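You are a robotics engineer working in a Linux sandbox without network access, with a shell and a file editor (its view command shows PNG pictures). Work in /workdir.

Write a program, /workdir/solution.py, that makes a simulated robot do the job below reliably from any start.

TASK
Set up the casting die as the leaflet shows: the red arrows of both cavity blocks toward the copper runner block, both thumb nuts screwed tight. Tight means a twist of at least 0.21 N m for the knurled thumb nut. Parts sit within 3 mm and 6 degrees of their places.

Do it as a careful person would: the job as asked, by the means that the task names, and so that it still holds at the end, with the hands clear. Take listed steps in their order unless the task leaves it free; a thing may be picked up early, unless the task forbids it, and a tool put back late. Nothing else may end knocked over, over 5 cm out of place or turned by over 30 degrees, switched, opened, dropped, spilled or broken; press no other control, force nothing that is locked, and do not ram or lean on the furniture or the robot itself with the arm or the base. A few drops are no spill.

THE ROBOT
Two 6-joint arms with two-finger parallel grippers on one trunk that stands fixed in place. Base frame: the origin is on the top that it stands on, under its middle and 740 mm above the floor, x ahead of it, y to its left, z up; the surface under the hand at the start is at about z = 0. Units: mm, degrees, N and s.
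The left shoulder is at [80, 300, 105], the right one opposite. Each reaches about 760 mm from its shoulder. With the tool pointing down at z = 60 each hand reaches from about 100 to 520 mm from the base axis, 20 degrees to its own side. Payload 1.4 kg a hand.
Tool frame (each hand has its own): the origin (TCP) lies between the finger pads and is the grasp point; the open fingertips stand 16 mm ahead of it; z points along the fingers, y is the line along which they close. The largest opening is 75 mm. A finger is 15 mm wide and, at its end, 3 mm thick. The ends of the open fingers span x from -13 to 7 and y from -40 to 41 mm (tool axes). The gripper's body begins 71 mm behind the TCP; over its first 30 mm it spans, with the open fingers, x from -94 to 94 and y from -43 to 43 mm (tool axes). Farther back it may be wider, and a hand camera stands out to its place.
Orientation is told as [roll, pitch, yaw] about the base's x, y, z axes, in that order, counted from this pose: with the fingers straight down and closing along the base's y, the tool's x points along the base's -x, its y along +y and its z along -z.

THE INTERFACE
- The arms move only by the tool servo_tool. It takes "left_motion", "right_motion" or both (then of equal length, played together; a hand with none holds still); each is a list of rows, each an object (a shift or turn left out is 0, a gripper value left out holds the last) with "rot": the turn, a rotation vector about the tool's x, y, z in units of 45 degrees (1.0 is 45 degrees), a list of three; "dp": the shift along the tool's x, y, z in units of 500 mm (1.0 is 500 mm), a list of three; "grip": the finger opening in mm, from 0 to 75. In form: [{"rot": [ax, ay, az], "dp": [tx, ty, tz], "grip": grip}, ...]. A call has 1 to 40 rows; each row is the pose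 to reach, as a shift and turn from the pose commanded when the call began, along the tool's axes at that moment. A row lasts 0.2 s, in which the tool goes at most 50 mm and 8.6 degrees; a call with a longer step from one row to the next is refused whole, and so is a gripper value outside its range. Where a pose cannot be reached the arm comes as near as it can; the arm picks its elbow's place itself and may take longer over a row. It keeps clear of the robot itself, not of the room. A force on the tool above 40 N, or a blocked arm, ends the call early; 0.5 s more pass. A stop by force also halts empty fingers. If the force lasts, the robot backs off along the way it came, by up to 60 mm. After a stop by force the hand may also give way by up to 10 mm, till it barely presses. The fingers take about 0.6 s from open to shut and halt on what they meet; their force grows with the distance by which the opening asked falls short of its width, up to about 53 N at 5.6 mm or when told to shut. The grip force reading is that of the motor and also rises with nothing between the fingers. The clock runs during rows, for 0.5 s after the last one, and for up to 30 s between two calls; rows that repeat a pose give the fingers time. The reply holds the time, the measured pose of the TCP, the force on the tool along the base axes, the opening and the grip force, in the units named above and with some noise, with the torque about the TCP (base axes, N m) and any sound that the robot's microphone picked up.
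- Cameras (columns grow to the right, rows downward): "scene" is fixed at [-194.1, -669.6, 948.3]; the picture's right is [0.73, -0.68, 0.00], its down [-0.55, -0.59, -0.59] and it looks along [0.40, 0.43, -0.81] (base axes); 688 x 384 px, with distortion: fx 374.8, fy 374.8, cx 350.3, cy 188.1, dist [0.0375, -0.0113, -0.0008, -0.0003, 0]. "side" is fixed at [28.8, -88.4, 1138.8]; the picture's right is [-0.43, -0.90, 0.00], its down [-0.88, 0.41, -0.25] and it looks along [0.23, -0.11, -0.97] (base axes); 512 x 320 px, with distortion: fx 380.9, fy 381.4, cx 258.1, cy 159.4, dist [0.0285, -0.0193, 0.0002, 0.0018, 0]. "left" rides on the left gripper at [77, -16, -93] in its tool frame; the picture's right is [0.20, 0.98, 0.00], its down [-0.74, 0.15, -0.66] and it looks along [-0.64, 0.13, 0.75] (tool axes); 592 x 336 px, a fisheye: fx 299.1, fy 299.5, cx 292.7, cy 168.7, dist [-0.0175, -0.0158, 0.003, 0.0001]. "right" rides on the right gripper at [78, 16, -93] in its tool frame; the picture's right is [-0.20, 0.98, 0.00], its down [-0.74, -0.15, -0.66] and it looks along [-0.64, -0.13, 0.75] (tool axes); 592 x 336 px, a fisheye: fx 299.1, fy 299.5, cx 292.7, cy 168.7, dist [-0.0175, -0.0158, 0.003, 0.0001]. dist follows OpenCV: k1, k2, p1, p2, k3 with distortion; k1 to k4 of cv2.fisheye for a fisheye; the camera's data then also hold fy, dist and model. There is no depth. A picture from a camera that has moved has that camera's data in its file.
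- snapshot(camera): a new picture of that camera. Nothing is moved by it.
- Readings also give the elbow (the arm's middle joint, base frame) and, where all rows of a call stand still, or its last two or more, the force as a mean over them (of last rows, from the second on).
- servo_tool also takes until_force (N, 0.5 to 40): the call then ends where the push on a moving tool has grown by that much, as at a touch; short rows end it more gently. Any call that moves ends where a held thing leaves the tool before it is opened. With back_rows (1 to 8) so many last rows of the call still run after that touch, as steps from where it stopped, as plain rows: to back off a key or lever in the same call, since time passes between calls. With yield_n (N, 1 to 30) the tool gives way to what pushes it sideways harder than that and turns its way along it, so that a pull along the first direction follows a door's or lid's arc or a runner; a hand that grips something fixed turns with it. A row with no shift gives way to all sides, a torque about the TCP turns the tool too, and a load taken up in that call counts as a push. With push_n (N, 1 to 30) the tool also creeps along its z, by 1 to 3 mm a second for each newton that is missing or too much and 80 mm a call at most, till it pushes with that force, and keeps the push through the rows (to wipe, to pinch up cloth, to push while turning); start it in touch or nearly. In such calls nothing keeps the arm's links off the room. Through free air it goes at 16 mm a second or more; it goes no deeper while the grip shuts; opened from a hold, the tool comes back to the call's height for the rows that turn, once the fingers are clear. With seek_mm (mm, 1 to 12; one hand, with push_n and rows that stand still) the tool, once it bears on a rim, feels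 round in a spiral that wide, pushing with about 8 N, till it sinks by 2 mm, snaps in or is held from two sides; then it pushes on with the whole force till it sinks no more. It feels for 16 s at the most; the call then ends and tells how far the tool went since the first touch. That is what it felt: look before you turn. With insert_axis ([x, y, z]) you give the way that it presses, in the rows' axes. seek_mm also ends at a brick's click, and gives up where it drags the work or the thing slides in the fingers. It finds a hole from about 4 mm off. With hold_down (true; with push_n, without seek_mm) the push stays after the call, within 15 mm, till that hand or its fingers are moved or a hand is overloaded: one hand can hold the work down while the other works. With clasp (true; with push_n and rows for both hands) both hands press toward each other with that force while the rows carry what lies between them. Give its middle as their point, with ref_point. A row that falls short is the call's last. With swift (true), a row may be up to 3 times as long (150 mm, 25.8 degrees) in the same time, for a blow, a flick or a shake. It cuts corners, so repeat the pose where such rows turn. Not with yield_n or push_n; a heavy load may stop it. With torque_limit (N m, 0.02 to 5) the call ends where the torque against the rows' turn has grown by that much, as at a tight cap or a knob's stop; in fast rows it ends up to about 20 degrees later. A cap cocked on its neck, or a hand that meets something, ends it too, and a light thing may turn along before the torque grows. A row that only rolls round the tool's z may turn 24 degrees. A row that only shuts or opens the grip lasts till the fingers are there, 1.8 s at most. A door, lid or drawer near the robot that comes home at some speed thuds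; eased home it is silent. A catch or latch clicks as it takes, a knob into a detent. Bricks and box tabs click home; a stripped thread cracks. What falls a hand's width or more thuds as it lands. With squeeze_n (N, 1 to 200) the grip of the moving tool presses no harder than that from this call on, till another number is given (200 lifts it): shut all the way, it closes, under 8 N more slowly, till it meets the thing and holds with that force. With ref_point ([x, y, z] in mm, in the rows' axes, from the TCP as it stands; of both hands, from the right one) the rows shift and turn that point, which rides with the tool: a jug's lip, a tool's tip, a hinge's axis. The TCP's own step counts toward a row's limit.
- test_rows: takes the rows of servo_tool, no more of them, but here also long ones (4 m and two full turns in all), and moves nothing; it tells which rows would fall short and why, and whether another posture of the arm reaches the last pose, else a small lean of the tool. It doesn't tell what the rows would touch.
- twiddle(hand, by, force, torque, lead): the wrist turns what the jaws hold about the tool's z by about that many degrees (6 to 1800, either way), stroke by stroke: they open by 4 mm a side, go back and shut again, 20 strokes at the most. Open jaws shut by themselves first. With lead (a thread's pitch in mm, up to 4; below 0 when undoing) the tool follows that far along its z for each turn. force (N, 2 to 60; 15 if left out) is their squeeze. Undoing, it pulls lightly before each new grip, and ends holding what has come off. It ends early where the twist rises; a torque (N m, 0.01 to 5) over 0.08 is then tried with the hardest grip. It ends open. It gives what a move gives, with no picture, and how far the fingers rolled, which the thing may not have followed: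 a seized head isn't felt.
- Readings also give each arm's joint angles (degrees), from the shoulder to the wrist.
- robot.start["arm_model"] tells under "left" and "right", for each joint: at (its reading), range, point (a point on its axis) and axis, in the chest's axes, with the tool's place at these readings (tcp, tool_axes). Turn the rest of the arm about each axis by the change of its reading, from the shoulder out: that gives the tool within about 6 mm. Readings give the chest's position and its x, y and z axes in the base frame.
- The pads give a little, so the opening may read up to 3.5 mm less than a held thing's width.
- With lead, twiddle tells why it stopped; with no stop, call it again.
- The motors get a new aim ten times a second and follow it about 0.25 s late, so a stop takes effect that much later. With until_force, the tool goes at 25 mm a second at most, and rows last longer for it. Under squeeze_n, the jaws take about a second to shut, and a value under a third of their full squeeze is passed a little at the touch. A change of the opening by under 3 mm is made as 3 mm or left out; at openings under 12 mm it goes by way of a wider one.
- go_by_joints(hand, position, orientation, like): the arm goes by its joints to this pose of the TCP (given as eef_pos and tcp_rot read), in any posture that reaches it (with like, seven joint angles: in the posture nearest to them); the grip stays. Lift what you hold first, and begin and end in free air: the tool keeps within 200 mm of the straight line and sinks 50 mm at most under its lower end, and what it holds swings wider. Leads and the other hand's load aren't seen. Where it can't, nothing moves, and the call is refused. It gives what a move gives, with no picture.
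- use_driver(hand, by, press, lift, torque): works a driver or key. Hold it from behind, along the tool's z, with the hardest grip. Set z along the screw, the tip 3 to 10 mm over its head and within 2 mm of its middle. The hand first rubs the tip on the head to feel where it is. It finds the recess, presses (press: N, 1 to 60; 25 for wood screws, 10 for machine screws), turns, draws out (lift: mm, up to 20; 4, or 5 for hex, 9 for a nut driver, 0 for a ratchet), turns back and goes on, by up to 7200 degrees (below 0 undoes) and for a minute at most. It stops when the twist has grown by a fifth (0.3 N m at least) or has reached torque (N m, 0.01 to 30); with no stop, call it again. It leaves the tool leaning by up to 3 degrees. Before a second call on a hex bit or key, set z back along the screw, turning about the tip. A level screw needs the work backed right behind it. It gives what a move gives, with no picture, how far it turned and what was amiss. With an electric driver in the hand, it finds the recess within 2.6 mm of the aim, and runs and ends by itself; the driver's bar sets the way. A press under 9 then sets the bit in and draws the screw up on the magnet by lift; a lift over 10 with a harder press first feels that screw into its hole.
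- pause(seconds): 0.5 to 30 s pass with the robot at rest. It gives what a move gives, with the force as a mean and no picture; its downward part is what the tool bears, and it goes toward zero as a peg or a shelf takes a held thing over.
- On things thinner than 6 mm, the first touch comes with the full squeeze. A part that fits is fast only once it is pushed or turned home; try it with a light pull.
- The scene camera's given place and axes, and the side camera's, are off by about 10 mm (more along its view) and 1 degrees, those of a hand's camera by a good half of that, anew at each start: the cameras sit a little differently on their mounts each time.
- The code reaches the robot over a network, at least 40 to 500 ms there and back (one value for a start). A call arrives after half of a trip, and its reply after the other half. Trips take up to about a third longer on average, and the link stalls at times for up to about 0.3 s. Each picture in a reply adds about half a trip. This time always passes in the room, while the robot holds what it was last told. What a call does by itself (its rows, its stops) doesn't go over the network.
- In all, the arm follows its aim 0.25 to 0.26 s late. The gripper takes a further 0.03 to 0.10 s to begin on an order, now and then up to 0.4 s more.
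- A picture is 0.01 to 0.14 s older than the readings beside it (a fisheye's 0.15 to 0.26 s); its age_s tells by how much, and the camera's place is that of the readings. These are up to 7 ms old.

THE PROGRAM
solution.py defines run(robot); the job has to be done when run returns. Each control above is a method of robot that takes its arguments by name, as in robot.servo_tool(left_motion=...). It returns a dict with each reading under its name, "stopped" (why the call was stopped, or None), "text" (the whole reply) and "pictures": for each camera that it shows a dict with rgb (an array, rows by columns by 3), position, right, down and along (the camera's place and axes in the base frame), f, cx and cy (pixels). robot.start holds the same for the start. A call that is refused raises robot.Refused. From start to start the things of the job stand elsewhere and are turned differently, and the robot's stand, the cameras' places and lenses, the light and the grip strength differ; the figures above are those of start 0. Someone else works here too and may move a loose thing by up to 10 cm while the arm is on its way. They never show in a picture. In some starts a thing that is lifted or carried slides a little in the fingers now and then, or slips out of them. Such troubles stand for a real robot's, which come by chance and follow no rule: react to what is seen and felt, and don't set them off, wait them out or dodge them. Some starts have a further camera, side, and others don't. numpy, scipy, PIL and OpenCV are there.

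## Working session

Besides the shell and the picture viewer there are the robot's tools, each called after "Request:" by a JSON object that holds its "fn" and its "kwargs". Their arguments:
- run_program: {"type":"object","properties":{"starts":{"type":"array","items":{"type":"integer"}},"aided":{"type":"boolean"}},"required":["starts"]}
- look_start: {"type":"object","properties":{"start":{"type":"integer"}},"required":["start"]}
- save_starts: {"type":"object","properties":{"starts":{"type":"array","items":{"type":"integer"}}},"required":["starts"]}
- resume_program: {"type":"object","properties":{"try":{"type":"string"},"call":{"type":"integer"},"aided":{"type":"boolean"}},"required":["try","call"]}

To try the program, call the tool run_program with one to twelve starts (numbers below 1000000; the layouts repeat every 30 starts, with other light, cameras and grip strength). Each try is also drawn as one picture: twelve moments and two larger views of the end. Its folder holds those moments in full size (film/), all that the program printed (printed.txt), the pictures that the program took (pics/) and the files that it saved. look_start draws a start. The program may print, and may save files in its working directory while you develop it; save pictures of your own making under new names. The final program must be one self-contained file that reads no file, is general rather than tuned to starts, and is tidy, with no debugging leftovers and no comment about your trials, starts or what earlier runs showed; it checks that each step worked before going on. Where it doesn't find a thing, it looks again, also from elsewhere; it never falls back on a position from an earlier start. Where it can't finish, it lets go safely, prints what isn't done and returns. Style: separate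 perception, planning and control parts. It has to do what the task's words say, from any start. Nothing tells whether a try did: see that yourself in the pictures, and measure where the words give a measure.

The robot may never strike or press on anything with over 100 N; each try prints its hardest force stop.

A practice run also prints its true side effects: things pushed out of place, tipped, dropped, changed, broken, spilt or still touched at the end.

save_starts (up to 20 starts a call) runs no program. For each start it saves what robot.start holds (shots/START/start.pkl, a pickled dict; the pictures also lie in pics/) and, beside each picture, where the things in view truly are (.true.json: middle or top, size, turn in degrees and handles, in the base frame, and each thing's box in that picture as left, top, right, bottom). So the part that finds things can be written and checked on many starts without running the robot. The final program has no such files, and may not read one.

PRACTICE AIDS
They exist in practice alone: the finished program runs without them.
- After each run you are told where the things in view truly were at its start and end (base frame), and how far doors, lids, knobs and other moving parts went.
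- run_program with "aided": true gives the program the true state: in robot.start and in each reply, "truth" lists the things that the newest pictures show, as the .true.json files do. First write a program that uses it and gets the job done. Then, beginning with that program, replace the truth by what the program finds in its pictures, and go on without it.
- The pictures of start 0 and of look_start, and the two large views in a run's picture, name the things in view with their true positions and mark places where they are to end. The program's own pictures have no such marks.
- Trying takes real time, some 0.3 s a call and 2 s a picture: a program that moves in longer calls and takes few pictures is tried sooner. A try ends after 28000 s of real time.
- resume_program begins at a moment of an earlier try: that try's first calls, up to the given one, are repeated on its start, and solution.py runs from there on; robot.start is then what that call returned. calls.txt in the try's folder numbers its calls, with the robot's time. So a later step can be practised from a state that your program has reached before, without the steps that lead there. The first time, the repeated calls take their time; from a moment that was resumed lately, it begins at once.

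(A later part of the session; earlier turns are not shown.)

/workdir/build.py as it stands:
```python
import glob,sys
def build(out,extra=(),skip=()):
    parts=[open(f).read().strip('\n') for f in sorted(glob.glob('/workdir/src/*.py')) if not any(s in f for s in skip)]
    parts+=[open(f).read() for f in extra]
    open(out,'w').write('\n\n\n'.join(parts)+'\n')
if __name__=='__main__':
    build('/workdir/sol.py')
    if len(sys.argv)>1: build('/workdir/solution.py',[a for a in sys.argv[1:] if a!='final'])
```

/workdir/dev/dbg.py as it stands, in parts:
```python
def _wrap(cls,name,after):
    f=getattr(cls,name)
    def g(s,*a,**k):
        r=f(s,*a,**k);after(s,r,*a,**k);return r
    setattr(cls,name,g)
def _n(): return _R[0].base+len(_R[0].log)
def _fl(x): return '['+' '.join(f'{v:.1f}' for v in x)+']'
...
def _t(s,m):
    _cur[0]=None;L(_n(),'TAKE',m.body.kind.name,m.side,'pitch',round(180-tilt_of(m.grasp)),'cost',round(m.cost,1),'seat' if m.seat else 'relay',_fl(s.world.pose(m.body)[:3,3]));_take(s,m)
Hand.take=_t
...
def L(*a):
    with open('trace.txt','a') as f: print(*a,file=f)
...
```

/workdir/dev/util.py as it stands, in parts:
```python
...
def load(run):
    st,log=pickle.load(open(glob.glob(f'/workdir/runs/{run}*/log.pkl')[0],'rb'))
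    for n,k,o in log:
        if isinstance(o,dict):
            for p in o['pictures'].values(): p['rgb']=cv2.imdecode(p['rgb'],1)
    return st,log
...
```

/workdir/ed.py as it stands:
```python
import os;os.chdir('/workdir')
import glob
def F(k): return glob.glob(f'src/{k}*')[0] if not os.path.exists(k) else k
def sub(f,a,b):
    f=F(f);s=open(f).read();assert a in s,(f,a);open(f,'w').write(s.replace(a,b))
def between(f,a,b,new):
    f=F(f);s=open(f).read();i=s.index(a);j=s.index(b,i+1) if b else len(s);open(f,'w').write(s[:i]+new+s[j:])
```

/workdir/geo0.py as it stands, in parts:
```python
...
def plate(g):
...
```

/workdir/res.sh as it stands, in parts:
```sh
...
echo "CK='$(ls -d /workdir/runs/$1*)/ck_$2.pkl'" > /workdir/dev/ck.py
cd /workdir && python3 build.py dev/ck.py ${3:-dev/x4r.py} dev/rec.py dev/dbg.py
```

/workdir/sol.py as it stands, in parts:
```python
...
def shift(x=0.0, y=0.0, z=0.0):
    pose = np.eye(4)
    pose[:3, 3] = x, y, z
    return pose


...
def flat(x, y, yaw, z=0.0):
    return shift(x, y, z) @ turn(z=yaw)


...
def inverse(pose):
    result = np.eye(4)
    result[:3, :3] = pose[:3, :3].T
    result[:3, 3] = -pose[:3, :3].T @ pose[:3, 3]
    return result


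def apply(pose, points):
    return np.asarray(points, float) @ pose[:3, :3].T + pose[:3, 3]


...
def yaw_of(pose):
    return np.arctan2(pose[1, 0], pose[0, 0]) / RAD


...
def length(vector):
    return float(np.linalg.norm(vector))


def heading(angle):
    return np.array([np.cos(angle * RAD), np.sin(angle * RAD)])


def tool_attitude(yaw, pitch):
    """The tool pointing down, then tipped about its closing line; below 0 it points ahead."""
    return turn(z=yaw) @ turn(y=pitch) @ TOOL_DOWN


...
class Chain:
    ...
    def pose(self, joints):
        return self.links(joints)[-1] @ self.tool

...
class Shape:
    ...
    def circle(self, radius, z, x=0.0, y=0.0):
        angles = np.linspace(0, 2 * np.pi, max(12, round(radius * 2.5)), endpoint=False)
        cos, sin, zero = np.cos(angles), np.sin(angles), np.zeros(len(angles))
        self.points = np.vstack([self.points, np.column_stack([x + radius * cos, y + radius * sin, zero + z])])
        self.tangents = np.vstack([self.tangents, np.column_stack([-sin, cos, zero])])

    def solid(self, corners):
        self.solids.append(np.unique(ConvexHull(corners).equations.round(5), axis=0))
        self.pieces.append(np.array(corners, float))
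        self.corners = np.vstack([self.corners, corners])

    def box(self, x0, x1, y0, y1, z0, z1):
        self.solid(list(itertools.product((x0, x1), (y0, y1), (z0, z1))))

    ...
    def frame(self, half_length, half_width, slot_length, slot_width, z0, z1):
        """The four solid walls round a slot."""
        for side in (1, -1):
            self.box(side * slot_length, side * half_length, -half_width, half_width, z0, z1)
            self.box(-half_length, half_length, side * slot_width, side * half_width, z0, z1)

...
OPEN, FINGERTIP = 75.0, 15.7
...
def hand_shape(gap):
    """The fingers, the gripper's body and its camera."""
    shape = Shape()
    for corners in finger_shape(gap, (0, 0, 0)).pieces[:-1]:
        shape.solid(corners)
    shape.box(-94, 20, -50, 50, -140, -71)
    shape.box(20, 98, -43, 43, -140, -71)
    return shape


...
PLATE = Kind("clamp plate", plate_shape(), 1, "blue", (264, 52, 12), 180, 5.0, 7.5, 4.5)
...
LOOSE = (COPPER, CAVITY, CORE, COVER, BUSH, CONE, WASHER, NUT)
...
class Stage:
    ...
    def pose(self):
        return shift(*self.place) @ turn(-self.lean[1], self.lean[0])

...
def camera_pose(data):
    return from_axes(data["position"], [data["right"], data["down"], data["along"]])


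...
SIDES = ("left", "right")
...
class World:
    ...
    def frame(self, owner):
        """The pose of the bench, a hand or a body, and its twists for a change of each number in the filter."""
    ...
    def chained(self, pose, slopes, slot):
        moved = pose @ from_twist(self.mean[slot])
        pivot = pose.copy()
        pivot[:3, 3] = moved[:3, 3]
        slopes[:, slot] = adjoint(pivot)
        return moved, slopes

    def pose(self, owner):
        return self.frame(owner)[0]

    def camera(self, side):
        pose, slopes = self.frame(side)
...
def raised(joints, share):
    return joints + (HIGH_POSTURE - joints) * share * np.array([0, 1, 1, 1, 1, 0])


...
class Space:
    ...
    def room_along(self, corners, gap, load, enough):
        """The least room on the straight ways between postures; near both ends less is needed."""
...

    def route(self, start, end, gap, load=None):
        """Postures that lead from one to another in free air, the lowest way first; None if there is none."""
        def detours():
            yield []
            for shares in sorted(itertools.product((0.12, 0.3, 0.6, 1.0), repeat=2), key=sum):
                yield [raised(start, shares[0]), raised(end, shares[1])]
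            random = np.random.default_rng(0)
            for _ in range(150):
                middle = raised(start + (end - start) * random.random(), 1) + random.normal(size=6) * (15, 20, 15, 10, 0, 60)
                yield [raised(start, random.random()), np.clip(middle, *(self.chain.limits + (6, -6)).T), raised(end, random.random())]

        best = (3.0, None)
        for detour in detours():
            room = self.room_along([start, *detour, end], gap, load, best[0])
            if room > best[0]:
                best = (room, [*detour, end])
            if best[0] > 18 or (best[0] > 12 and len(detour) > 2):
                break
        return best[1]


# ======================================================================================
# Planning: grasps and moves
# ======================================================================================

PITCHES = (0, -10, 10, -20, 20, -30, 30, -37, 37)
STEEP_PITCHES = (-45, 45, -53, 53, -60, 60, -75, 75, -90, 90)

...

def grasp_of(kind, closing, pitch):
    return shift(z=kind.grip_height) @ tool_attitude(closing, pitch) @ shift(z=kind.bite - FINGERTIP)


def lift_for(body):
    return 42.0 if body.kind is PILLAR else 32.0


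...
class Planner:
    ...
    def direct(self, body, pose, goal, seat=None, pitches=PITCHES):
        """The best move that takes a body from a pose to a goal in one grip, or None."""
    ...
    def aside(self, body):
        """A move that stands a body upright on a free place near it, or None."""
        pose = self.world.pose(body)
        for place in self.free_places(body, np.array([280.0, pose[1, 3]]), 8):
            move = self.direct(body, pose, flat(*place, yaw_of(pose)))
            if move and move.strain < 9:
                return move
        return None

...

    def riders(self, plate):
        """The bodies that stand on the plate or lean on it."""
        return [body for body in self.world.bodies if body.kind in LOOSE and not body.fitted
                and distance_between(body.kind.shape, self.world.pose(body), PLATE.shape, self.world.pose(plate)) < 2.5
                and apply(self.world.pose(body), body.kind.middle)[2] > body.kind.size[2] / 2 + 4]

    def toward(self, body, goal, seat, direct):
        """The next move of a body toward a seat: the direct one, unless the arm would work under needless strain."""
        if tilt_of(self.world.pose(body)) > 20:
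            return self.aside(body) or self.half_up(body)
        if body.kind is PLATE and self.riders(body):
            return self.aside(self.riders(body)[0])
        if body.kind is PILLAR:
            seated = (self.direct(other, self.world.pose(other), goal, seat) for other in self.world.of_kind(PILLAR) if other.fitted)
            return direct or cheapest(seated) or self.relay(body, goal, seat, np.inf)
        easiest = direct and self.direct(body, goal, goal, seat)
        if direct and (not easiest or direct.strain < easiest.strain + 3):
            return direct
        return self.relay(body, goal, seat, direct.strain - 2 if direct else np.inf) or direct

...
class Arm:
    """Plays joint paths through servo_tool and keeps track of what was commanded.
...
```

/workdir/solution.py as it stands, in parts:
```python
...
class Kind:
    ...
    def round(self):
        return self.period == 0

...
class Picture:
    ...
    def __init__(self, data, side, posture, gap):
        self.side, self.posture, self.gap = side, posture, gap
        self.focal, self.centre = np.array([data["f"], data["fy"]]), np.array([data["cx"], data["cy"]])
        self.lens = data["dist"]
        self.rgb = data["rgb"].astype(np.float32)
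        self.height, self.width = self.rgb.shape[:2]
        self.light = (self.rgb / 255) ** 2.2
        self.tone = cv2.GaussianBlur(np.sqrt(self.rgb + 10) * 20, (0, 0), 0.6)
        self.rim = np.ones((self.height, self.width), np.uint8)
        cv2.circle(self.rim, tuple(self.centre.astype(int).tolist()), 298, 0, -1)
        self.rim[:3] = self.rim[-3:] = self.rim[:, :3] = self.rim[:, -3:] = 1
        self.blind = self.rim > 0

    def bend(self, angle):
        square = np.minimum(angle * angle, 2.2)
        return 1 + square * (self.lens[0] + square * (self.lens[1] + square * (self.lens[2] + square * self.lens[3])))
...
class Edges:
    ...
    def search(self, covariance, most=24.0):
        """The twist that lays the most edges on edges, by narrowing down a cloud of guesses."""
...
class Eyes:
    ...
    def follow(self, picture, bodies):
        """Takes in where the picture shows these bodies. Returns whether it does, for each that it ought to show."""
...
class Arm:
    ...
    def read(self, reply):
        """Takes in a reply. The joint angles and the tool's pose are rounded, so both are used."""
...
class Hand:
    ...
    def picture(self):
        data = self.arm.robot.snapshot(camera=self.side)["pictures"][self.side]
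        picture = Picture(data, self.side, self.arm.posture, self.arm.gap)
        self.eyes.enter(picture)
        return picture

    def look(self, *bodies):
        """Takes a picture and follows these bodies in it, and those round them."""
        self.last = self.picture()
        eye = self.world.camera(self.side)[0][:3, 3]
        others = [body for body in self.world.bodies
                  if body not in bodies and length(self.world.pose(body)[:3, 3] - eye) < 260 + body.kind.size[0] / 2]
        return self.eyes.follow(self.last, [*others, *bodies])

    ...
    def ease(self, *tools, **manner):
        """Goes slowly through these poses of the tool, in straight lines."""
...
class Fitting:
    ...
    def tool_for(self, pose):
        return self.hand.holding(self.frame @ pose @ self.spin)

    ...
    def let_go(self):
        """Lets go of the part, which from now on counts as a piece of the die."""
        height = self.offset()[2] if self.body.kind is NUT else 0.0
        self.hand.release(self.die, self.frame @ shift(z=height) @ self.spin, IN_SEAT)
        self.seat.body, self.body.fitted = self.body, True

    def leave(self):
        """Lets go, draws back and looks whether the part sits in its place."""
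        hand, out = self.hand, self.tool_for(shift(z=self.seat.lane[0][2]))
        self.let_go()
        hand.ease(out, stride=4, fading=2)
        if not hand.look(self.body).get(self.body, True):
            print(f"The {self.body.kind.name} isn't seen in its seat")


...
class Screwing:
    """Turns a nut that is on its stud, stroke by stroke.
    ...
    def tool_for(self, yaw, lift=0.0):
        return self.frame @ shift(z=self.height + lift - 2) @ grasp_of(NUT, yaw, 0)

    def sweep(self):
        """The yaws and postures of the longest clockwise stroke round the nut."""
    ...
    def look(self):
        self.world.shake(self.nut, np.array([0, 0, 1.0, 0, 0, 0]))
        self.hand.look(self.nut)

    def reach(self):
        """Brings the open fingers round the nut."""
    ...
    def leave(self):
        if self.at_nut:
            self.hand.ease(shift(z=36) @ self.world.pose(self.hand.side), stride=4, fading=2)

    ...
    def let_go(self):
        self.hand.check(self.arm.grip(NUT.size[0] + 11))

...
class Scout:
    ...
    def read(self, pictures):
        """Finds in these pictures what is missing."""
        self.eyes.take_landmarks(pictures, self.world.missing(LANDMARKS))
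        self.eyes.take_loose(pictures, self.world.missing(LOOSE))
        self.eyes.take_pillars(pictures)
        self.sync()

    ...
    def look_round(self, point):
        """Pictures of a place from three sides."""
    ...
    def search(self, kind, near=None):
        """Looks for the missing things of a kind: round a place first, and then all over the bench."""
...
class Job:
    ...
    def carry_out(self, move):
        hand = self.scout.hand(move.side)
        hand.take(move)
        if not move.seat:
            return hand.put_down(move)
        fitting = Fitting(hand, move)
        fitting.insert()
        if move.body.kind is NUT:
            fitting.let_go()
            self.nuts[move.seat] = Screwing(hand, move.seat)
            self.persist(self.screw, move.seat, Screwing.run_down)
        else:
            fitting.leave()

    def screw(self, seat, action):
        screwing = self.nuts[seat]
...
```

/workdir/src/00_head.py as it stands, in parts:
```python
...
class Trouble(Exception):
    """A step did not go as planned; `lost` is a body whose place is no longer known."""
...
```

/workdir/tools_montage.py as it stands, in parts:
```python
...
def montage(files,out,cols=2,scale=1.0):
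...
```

View /workdir/v/f.png

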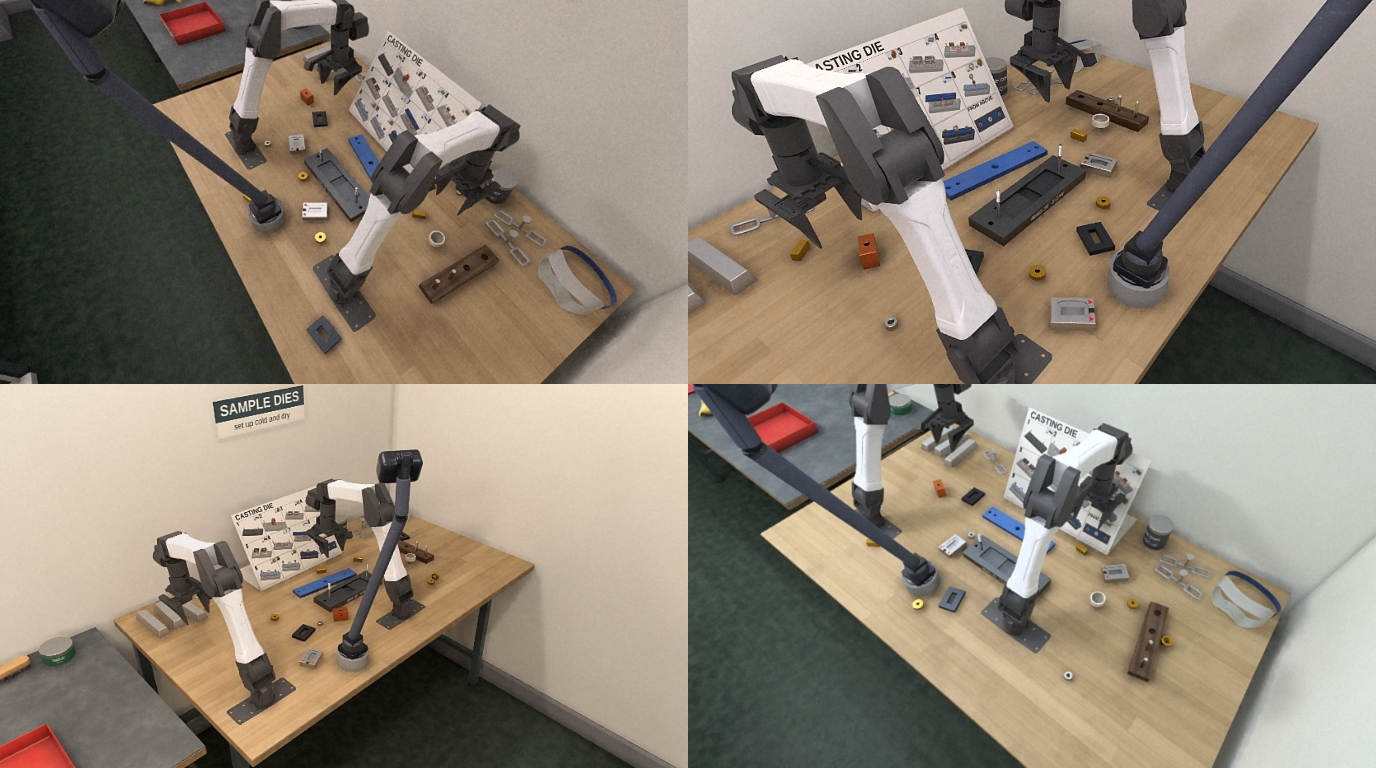

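```bash
cd /workdir && ls runs/028_start5/film | head -20; python3 - <<'E'
from dev.replay import *
import json
# overlay the hand model on start pictures from the scene camera
ims=[]
for s in range(30):
    st=pickle.load(open(f'shots/{s}/start.pkl','rb'));p=st['pictures']['scene'];C=inverse(camera_pose(p))
    for side in SIDES:
        class R: start=st
        a=Arm(R,side);v=C@a.reading;eye=inverse(v)[:3,3]
        ims.append((abs(eye[1])/length(eye)*p['f']/length(eye),s,side,p,v))
ims.sort(key=lambda x:-x[0]);out=[]
for sc,s,side,p,v in ims[:8]:
    K=np.array([[p['f'],0,p['cx']],[0,p['fy'],p['cy']],[0,0,1]]);pr=lambda P:cv2.projectPoints(apply(v,P),np.zeros(3),np.zeros(3),K,np.array(p['dist']))[0][:,0]
    im=cv2.resize(p['rgb'][...,::-1],None,fx=4,fy=4,interpolation=cv2.INTER_CUBIC);im=(255*(im/255)**.6).astype(np.uint8)
    for u in pr(np.array([(0,40,16),(0,-40,16),(77,16 if side=='right' else -16,-93),(94,0,-71),(-94,0,-71)],float)): cv2.circle(im,tuple(((u+.5)*4).astype(int).tolist()),3,(0,0,255),-1)
    c=((pr(np.array([(0,0,-60.)]))[0])*4).astype(int);im=np.pad(im,((300,300),(300,300),(0,0)))[c[1]+80:c[1]+520,c[0]+80:c[0]+520]
    if im.shape[:2]==(440,440): out.append(im)
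montage(out[:6],'v/f.png',3,1)
E
```

```text
00_0s.png
01_59s.png
02_134s.png
03_200s.png
04_323s.png
05_510s.png
06_799s.png
07_1044s.png
08_1289s.png
09_1517s.png
10_1880s.png
11_2291s.png
```

View /workdir/v/f.png

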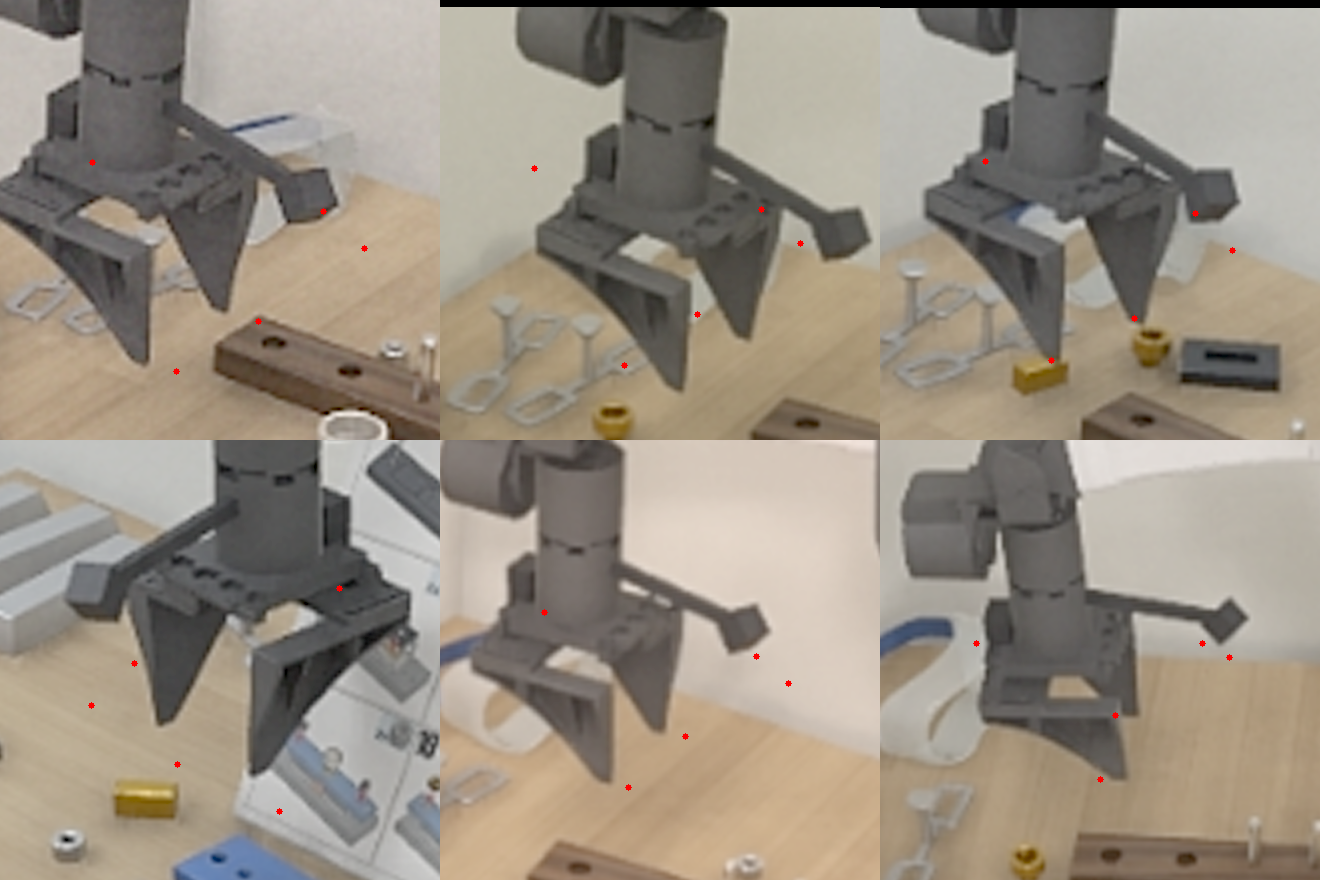

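```bash
cd /workdir && python3 - <<'E'
from ed import *
sub('22',"    shape.box(20, 98, -43, 43, -140, -71)\n","    shape.box(20, 36, -40, 40, -140, -76)\n    shape.solid([(x, y, z) for y in (-32, 32) for x, z in ((20, -140), (20, -110), (84, -81), (102, -99), (86, -118))])\n")
sub('52',"PITCHES = (0, -10, 10, -20, 20, -30, 30, -37, 37)\nSTEEP_PITCHES = (-45, 45,","PITCHES = (0, -10, 10, -20, 20, -30, 30, -37, 37, -42)\nSTEEP_PITCHES = (-46, 46,")
between('52','def grasp_of','def lift_for','''def grasp_of(kind, closing, pitch):
    """The tool's pose in a body's frame. A pitched hand holds it higher, by as much as the fingertips' corners dip."""
    dip = heading(abs(pitch)) @ (kind.bite, 6.7) - kind.bite if pitch in PITCHES else 0.0
    return shift(z=kind.grip_height + max(dip - 0.5, 0)) @ tool_attitude(closing, pitch) @ shift(z=kind.bite - FINGERTIP)


''')
between('50','    def route(self',None,'''    def route(self, start, end, gap, load=None):
        """Postures that lead from one to another in free air, the lowest way first; None if there is none."""
        best_room, best = -np.inf, []

        def detours():
            yield []
            for shares in sorted(itertools.product((0.12, 0.3, 0.6, 1.0), repeat=2), key=sum):
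                yield [raised(start, shares[0]), raised(end, shares[1])]
            random = np.random.default_rng(0)
            for count in range(500):
                first, along, last = random.random(3)
                corners = np.array([raised(start, first), raised(start + (end - start) * along, 1), raised(end, last)])
                if count > 60 and count % 3 and len(best) == 3:
                    corners = best
                sizes = random.choice((0, 0.3, 1), (3, 1)) * (15, 15, 15, 10, 5, 40)
                yield np.clip(corners + random.normal(size=(3, 6)) * sizes, *(self.chain.limits + (6, -6)).T)

        for detour in detours():
            room = self.room_along([start, *detour, end], gap, load, best_room)
            if room > best_room or (len(detour) > len(best) and best_room < 3):
                best_room, best = room, detour
            if best_room > 18 or (best_room > 12 and len(detour) > 2):
                break
        return [*best, end] if best_room > 3 else None
''')
sub('50','''            room = self.room_along([start, *detour, end], gap, load, best_room)
            if room > best_room or (len(detour) > len(best) and best_room < 3):
''','''            if len(detour) == 3 and len(best) < 3 and best_room <= 3:
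                best_room = -np.inf
            room = self.room_along([start, *detour, end], gap, load, best_room)
            if room > best_room:
''')
between('52','    def riders(self','    def toward(self','''    def neighbours(self, body, within):
        """The loose bodies near a body, the nearest first."""
        gaps = {other: cdist(*(apply(self.world.pose(each), each.kind.shape.probes) for each in (body, other))).min()
                for other in self.world.bodies if other is not body and other.kind in LOOSE and not other.fitted}
        return sorted((other for other in gaps if gaps[other] < within), key=gaps.get)

    def riders(self, plate):
        """The bodies that stand on the plate."""
        return [body for body in self.neighbours(plate, 25)
                if apply(self.world.pose(body), body.kind.shape.corners)[:, 2].min() > PLATE.size[2] / 2]

''')
sub('52','''                return move
        raise Trouble(f"no way is found''','''                return move
        for neighbour in itertools.chain(*(self.neighbours(body, 45) for body in bodies)):
            move = self.aside(neighbour)
            if move:
                return move
        raise Trouble(f"no way is found''')
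sub('52','''            move = self.direct(body, pose, flat(*place, yaw_of(pose)))
''','''            move = length(place - pose[:2, 3]) > 40 and self.direct(body, pose, flat(*place, yaw_of(pose)))
''')
E
python3 build.py; (OMP_NUM_THREADS=1 python3 t20.py 14 10 3 25 > v/a.txt 2>&1 &  OMP_NUM_THREADS=1 python3 t20.py 18 23 26 8 > v/b.txt 2>&1; wait); cat v/a.txt v/b.txt | sort -n
```

```text
3 [ 285. -170.] 61 cor:rp0c15s7 cor:lp20c17s3R bus:rp90c25s4R bus:rp46c11s5R
8 [285. 240.] 79 cav:lp30c9s6 cav:rp0c13s3R bus:lp30c8s4R was:rp30c13s8(7s) nut:rp0c12s3R
10 [ 185. -160.] 64 cop:lp0c10s2R cor:lp30c20s4R cov:rp30c10s5 nut:rp37c14s4R
14 [ 285. -260.] 64 cov:rp37c22s6R nut:rp0c6s3R(8s) bus:rp75c14s4R(7s) bus:rp30c8s4R
18 [ 285. -240.] 51 cor:lp0c15s3R cov:rp30c24s7R bus:rp0c8s5R was:rp37c13s7
23 [235. -10.] 67 cor:lp30c22s5R was:rp42c23s6R(10s)
25 [285. 290.] 65 pil:rp37c10s6 con:lp0c4s2R
26 [285. -70.] 48 cav:rp0c16s5 cor:lp0c13s8 FAIL thick washer
```

```bash
cd /workdir && python3 - <<'E'
from ed import *
sub('62','''        return self.eyes.follow(self.last, [*others, *bodies])''','''        self.last.shown = self.eyes.follow(self.last, [*others, *bodies])
        return self.last.shown''')
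sub('30','''        self.blind = self.rim > 0

    def bend''','''        self.blind = self.rim > 0
        self.shown = {}

    def bend''')
between('64','    def leave(self',None,'''    def leave(self):
        """Lets go and draws back; returns whether the part is seen in its place."""
        hand, out = self.hand, self.tool_for(shift(z=self.seat.lane[0][2]))
        self.let_go()
        hand.ease(out, stride=4, fading=2)
        return hand.look(self.body).get(self.body, True)
''')
sub('70','''        else:
            fitting.leave()
''','''        elif not fitting.leave():
            self.confirm(move.seat)

    def confirm(self, seat):
        """Looks at a seat from other sides; a part that isn't seen there counts as lost."""
        body = seat.body
        verdicts = [picture.shown[body] for picture in self.scout.look_round(self.world.pose(body)[:3, 3]) if body in picture.shown]
        if verdicts and not any(verdicts):
            seat.body = None
            raise Trouble(f"the {body.kind.name} isn't in its seat", body)
''')
sub('dev/dbg.py',"'cost',round(m.cost,1)","'cost',round(m.cost,1),round(m.strain,1)")
open('dev/dbg.py','a').write('''_wrap(Arm,'hampering',lambda s,r,j,g:r and L(' ',_n(),'hamper',s.side,r,_fl(j)))
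_call=Arm.call
def _c(s,*a,**k):
    _call(s,*a,**k)
    if s.reply['stopped']: L(' ',_n(),'STOPPED',s.reply['stopped'])
    m=re.search(r'out of reach.*?\\((.*?)\\)',s.reply['text'])
    if m: L(' ',_n(),'SHORT',m[1][:90])
    for l in s.reply['text'].split('\\n'):
        if re.search('sound|heard|thud|click',l): L(' ',_n(),'SOUND',l[:90])
Arm.call=_c
''')
open('dev/noscrew.py','w').write('''Screwing.run_down=Screwing.snug=Screwing.tighten=lambda s:None
def _screw(s,seat,action):
    if action is Screwing.run_down and s.nuts[seat].at_nut: L('  sweep',len(s.nuts[seat].sweep()[0]));s.nuts[seat].leave()
Job.screw=_screw
''')
E
python3 build.py dev/rec.py dev/dbg.py dev/noscrew.py && python3 -c "
exec(open('solution.py').read())"
```

```text
(no output)
```

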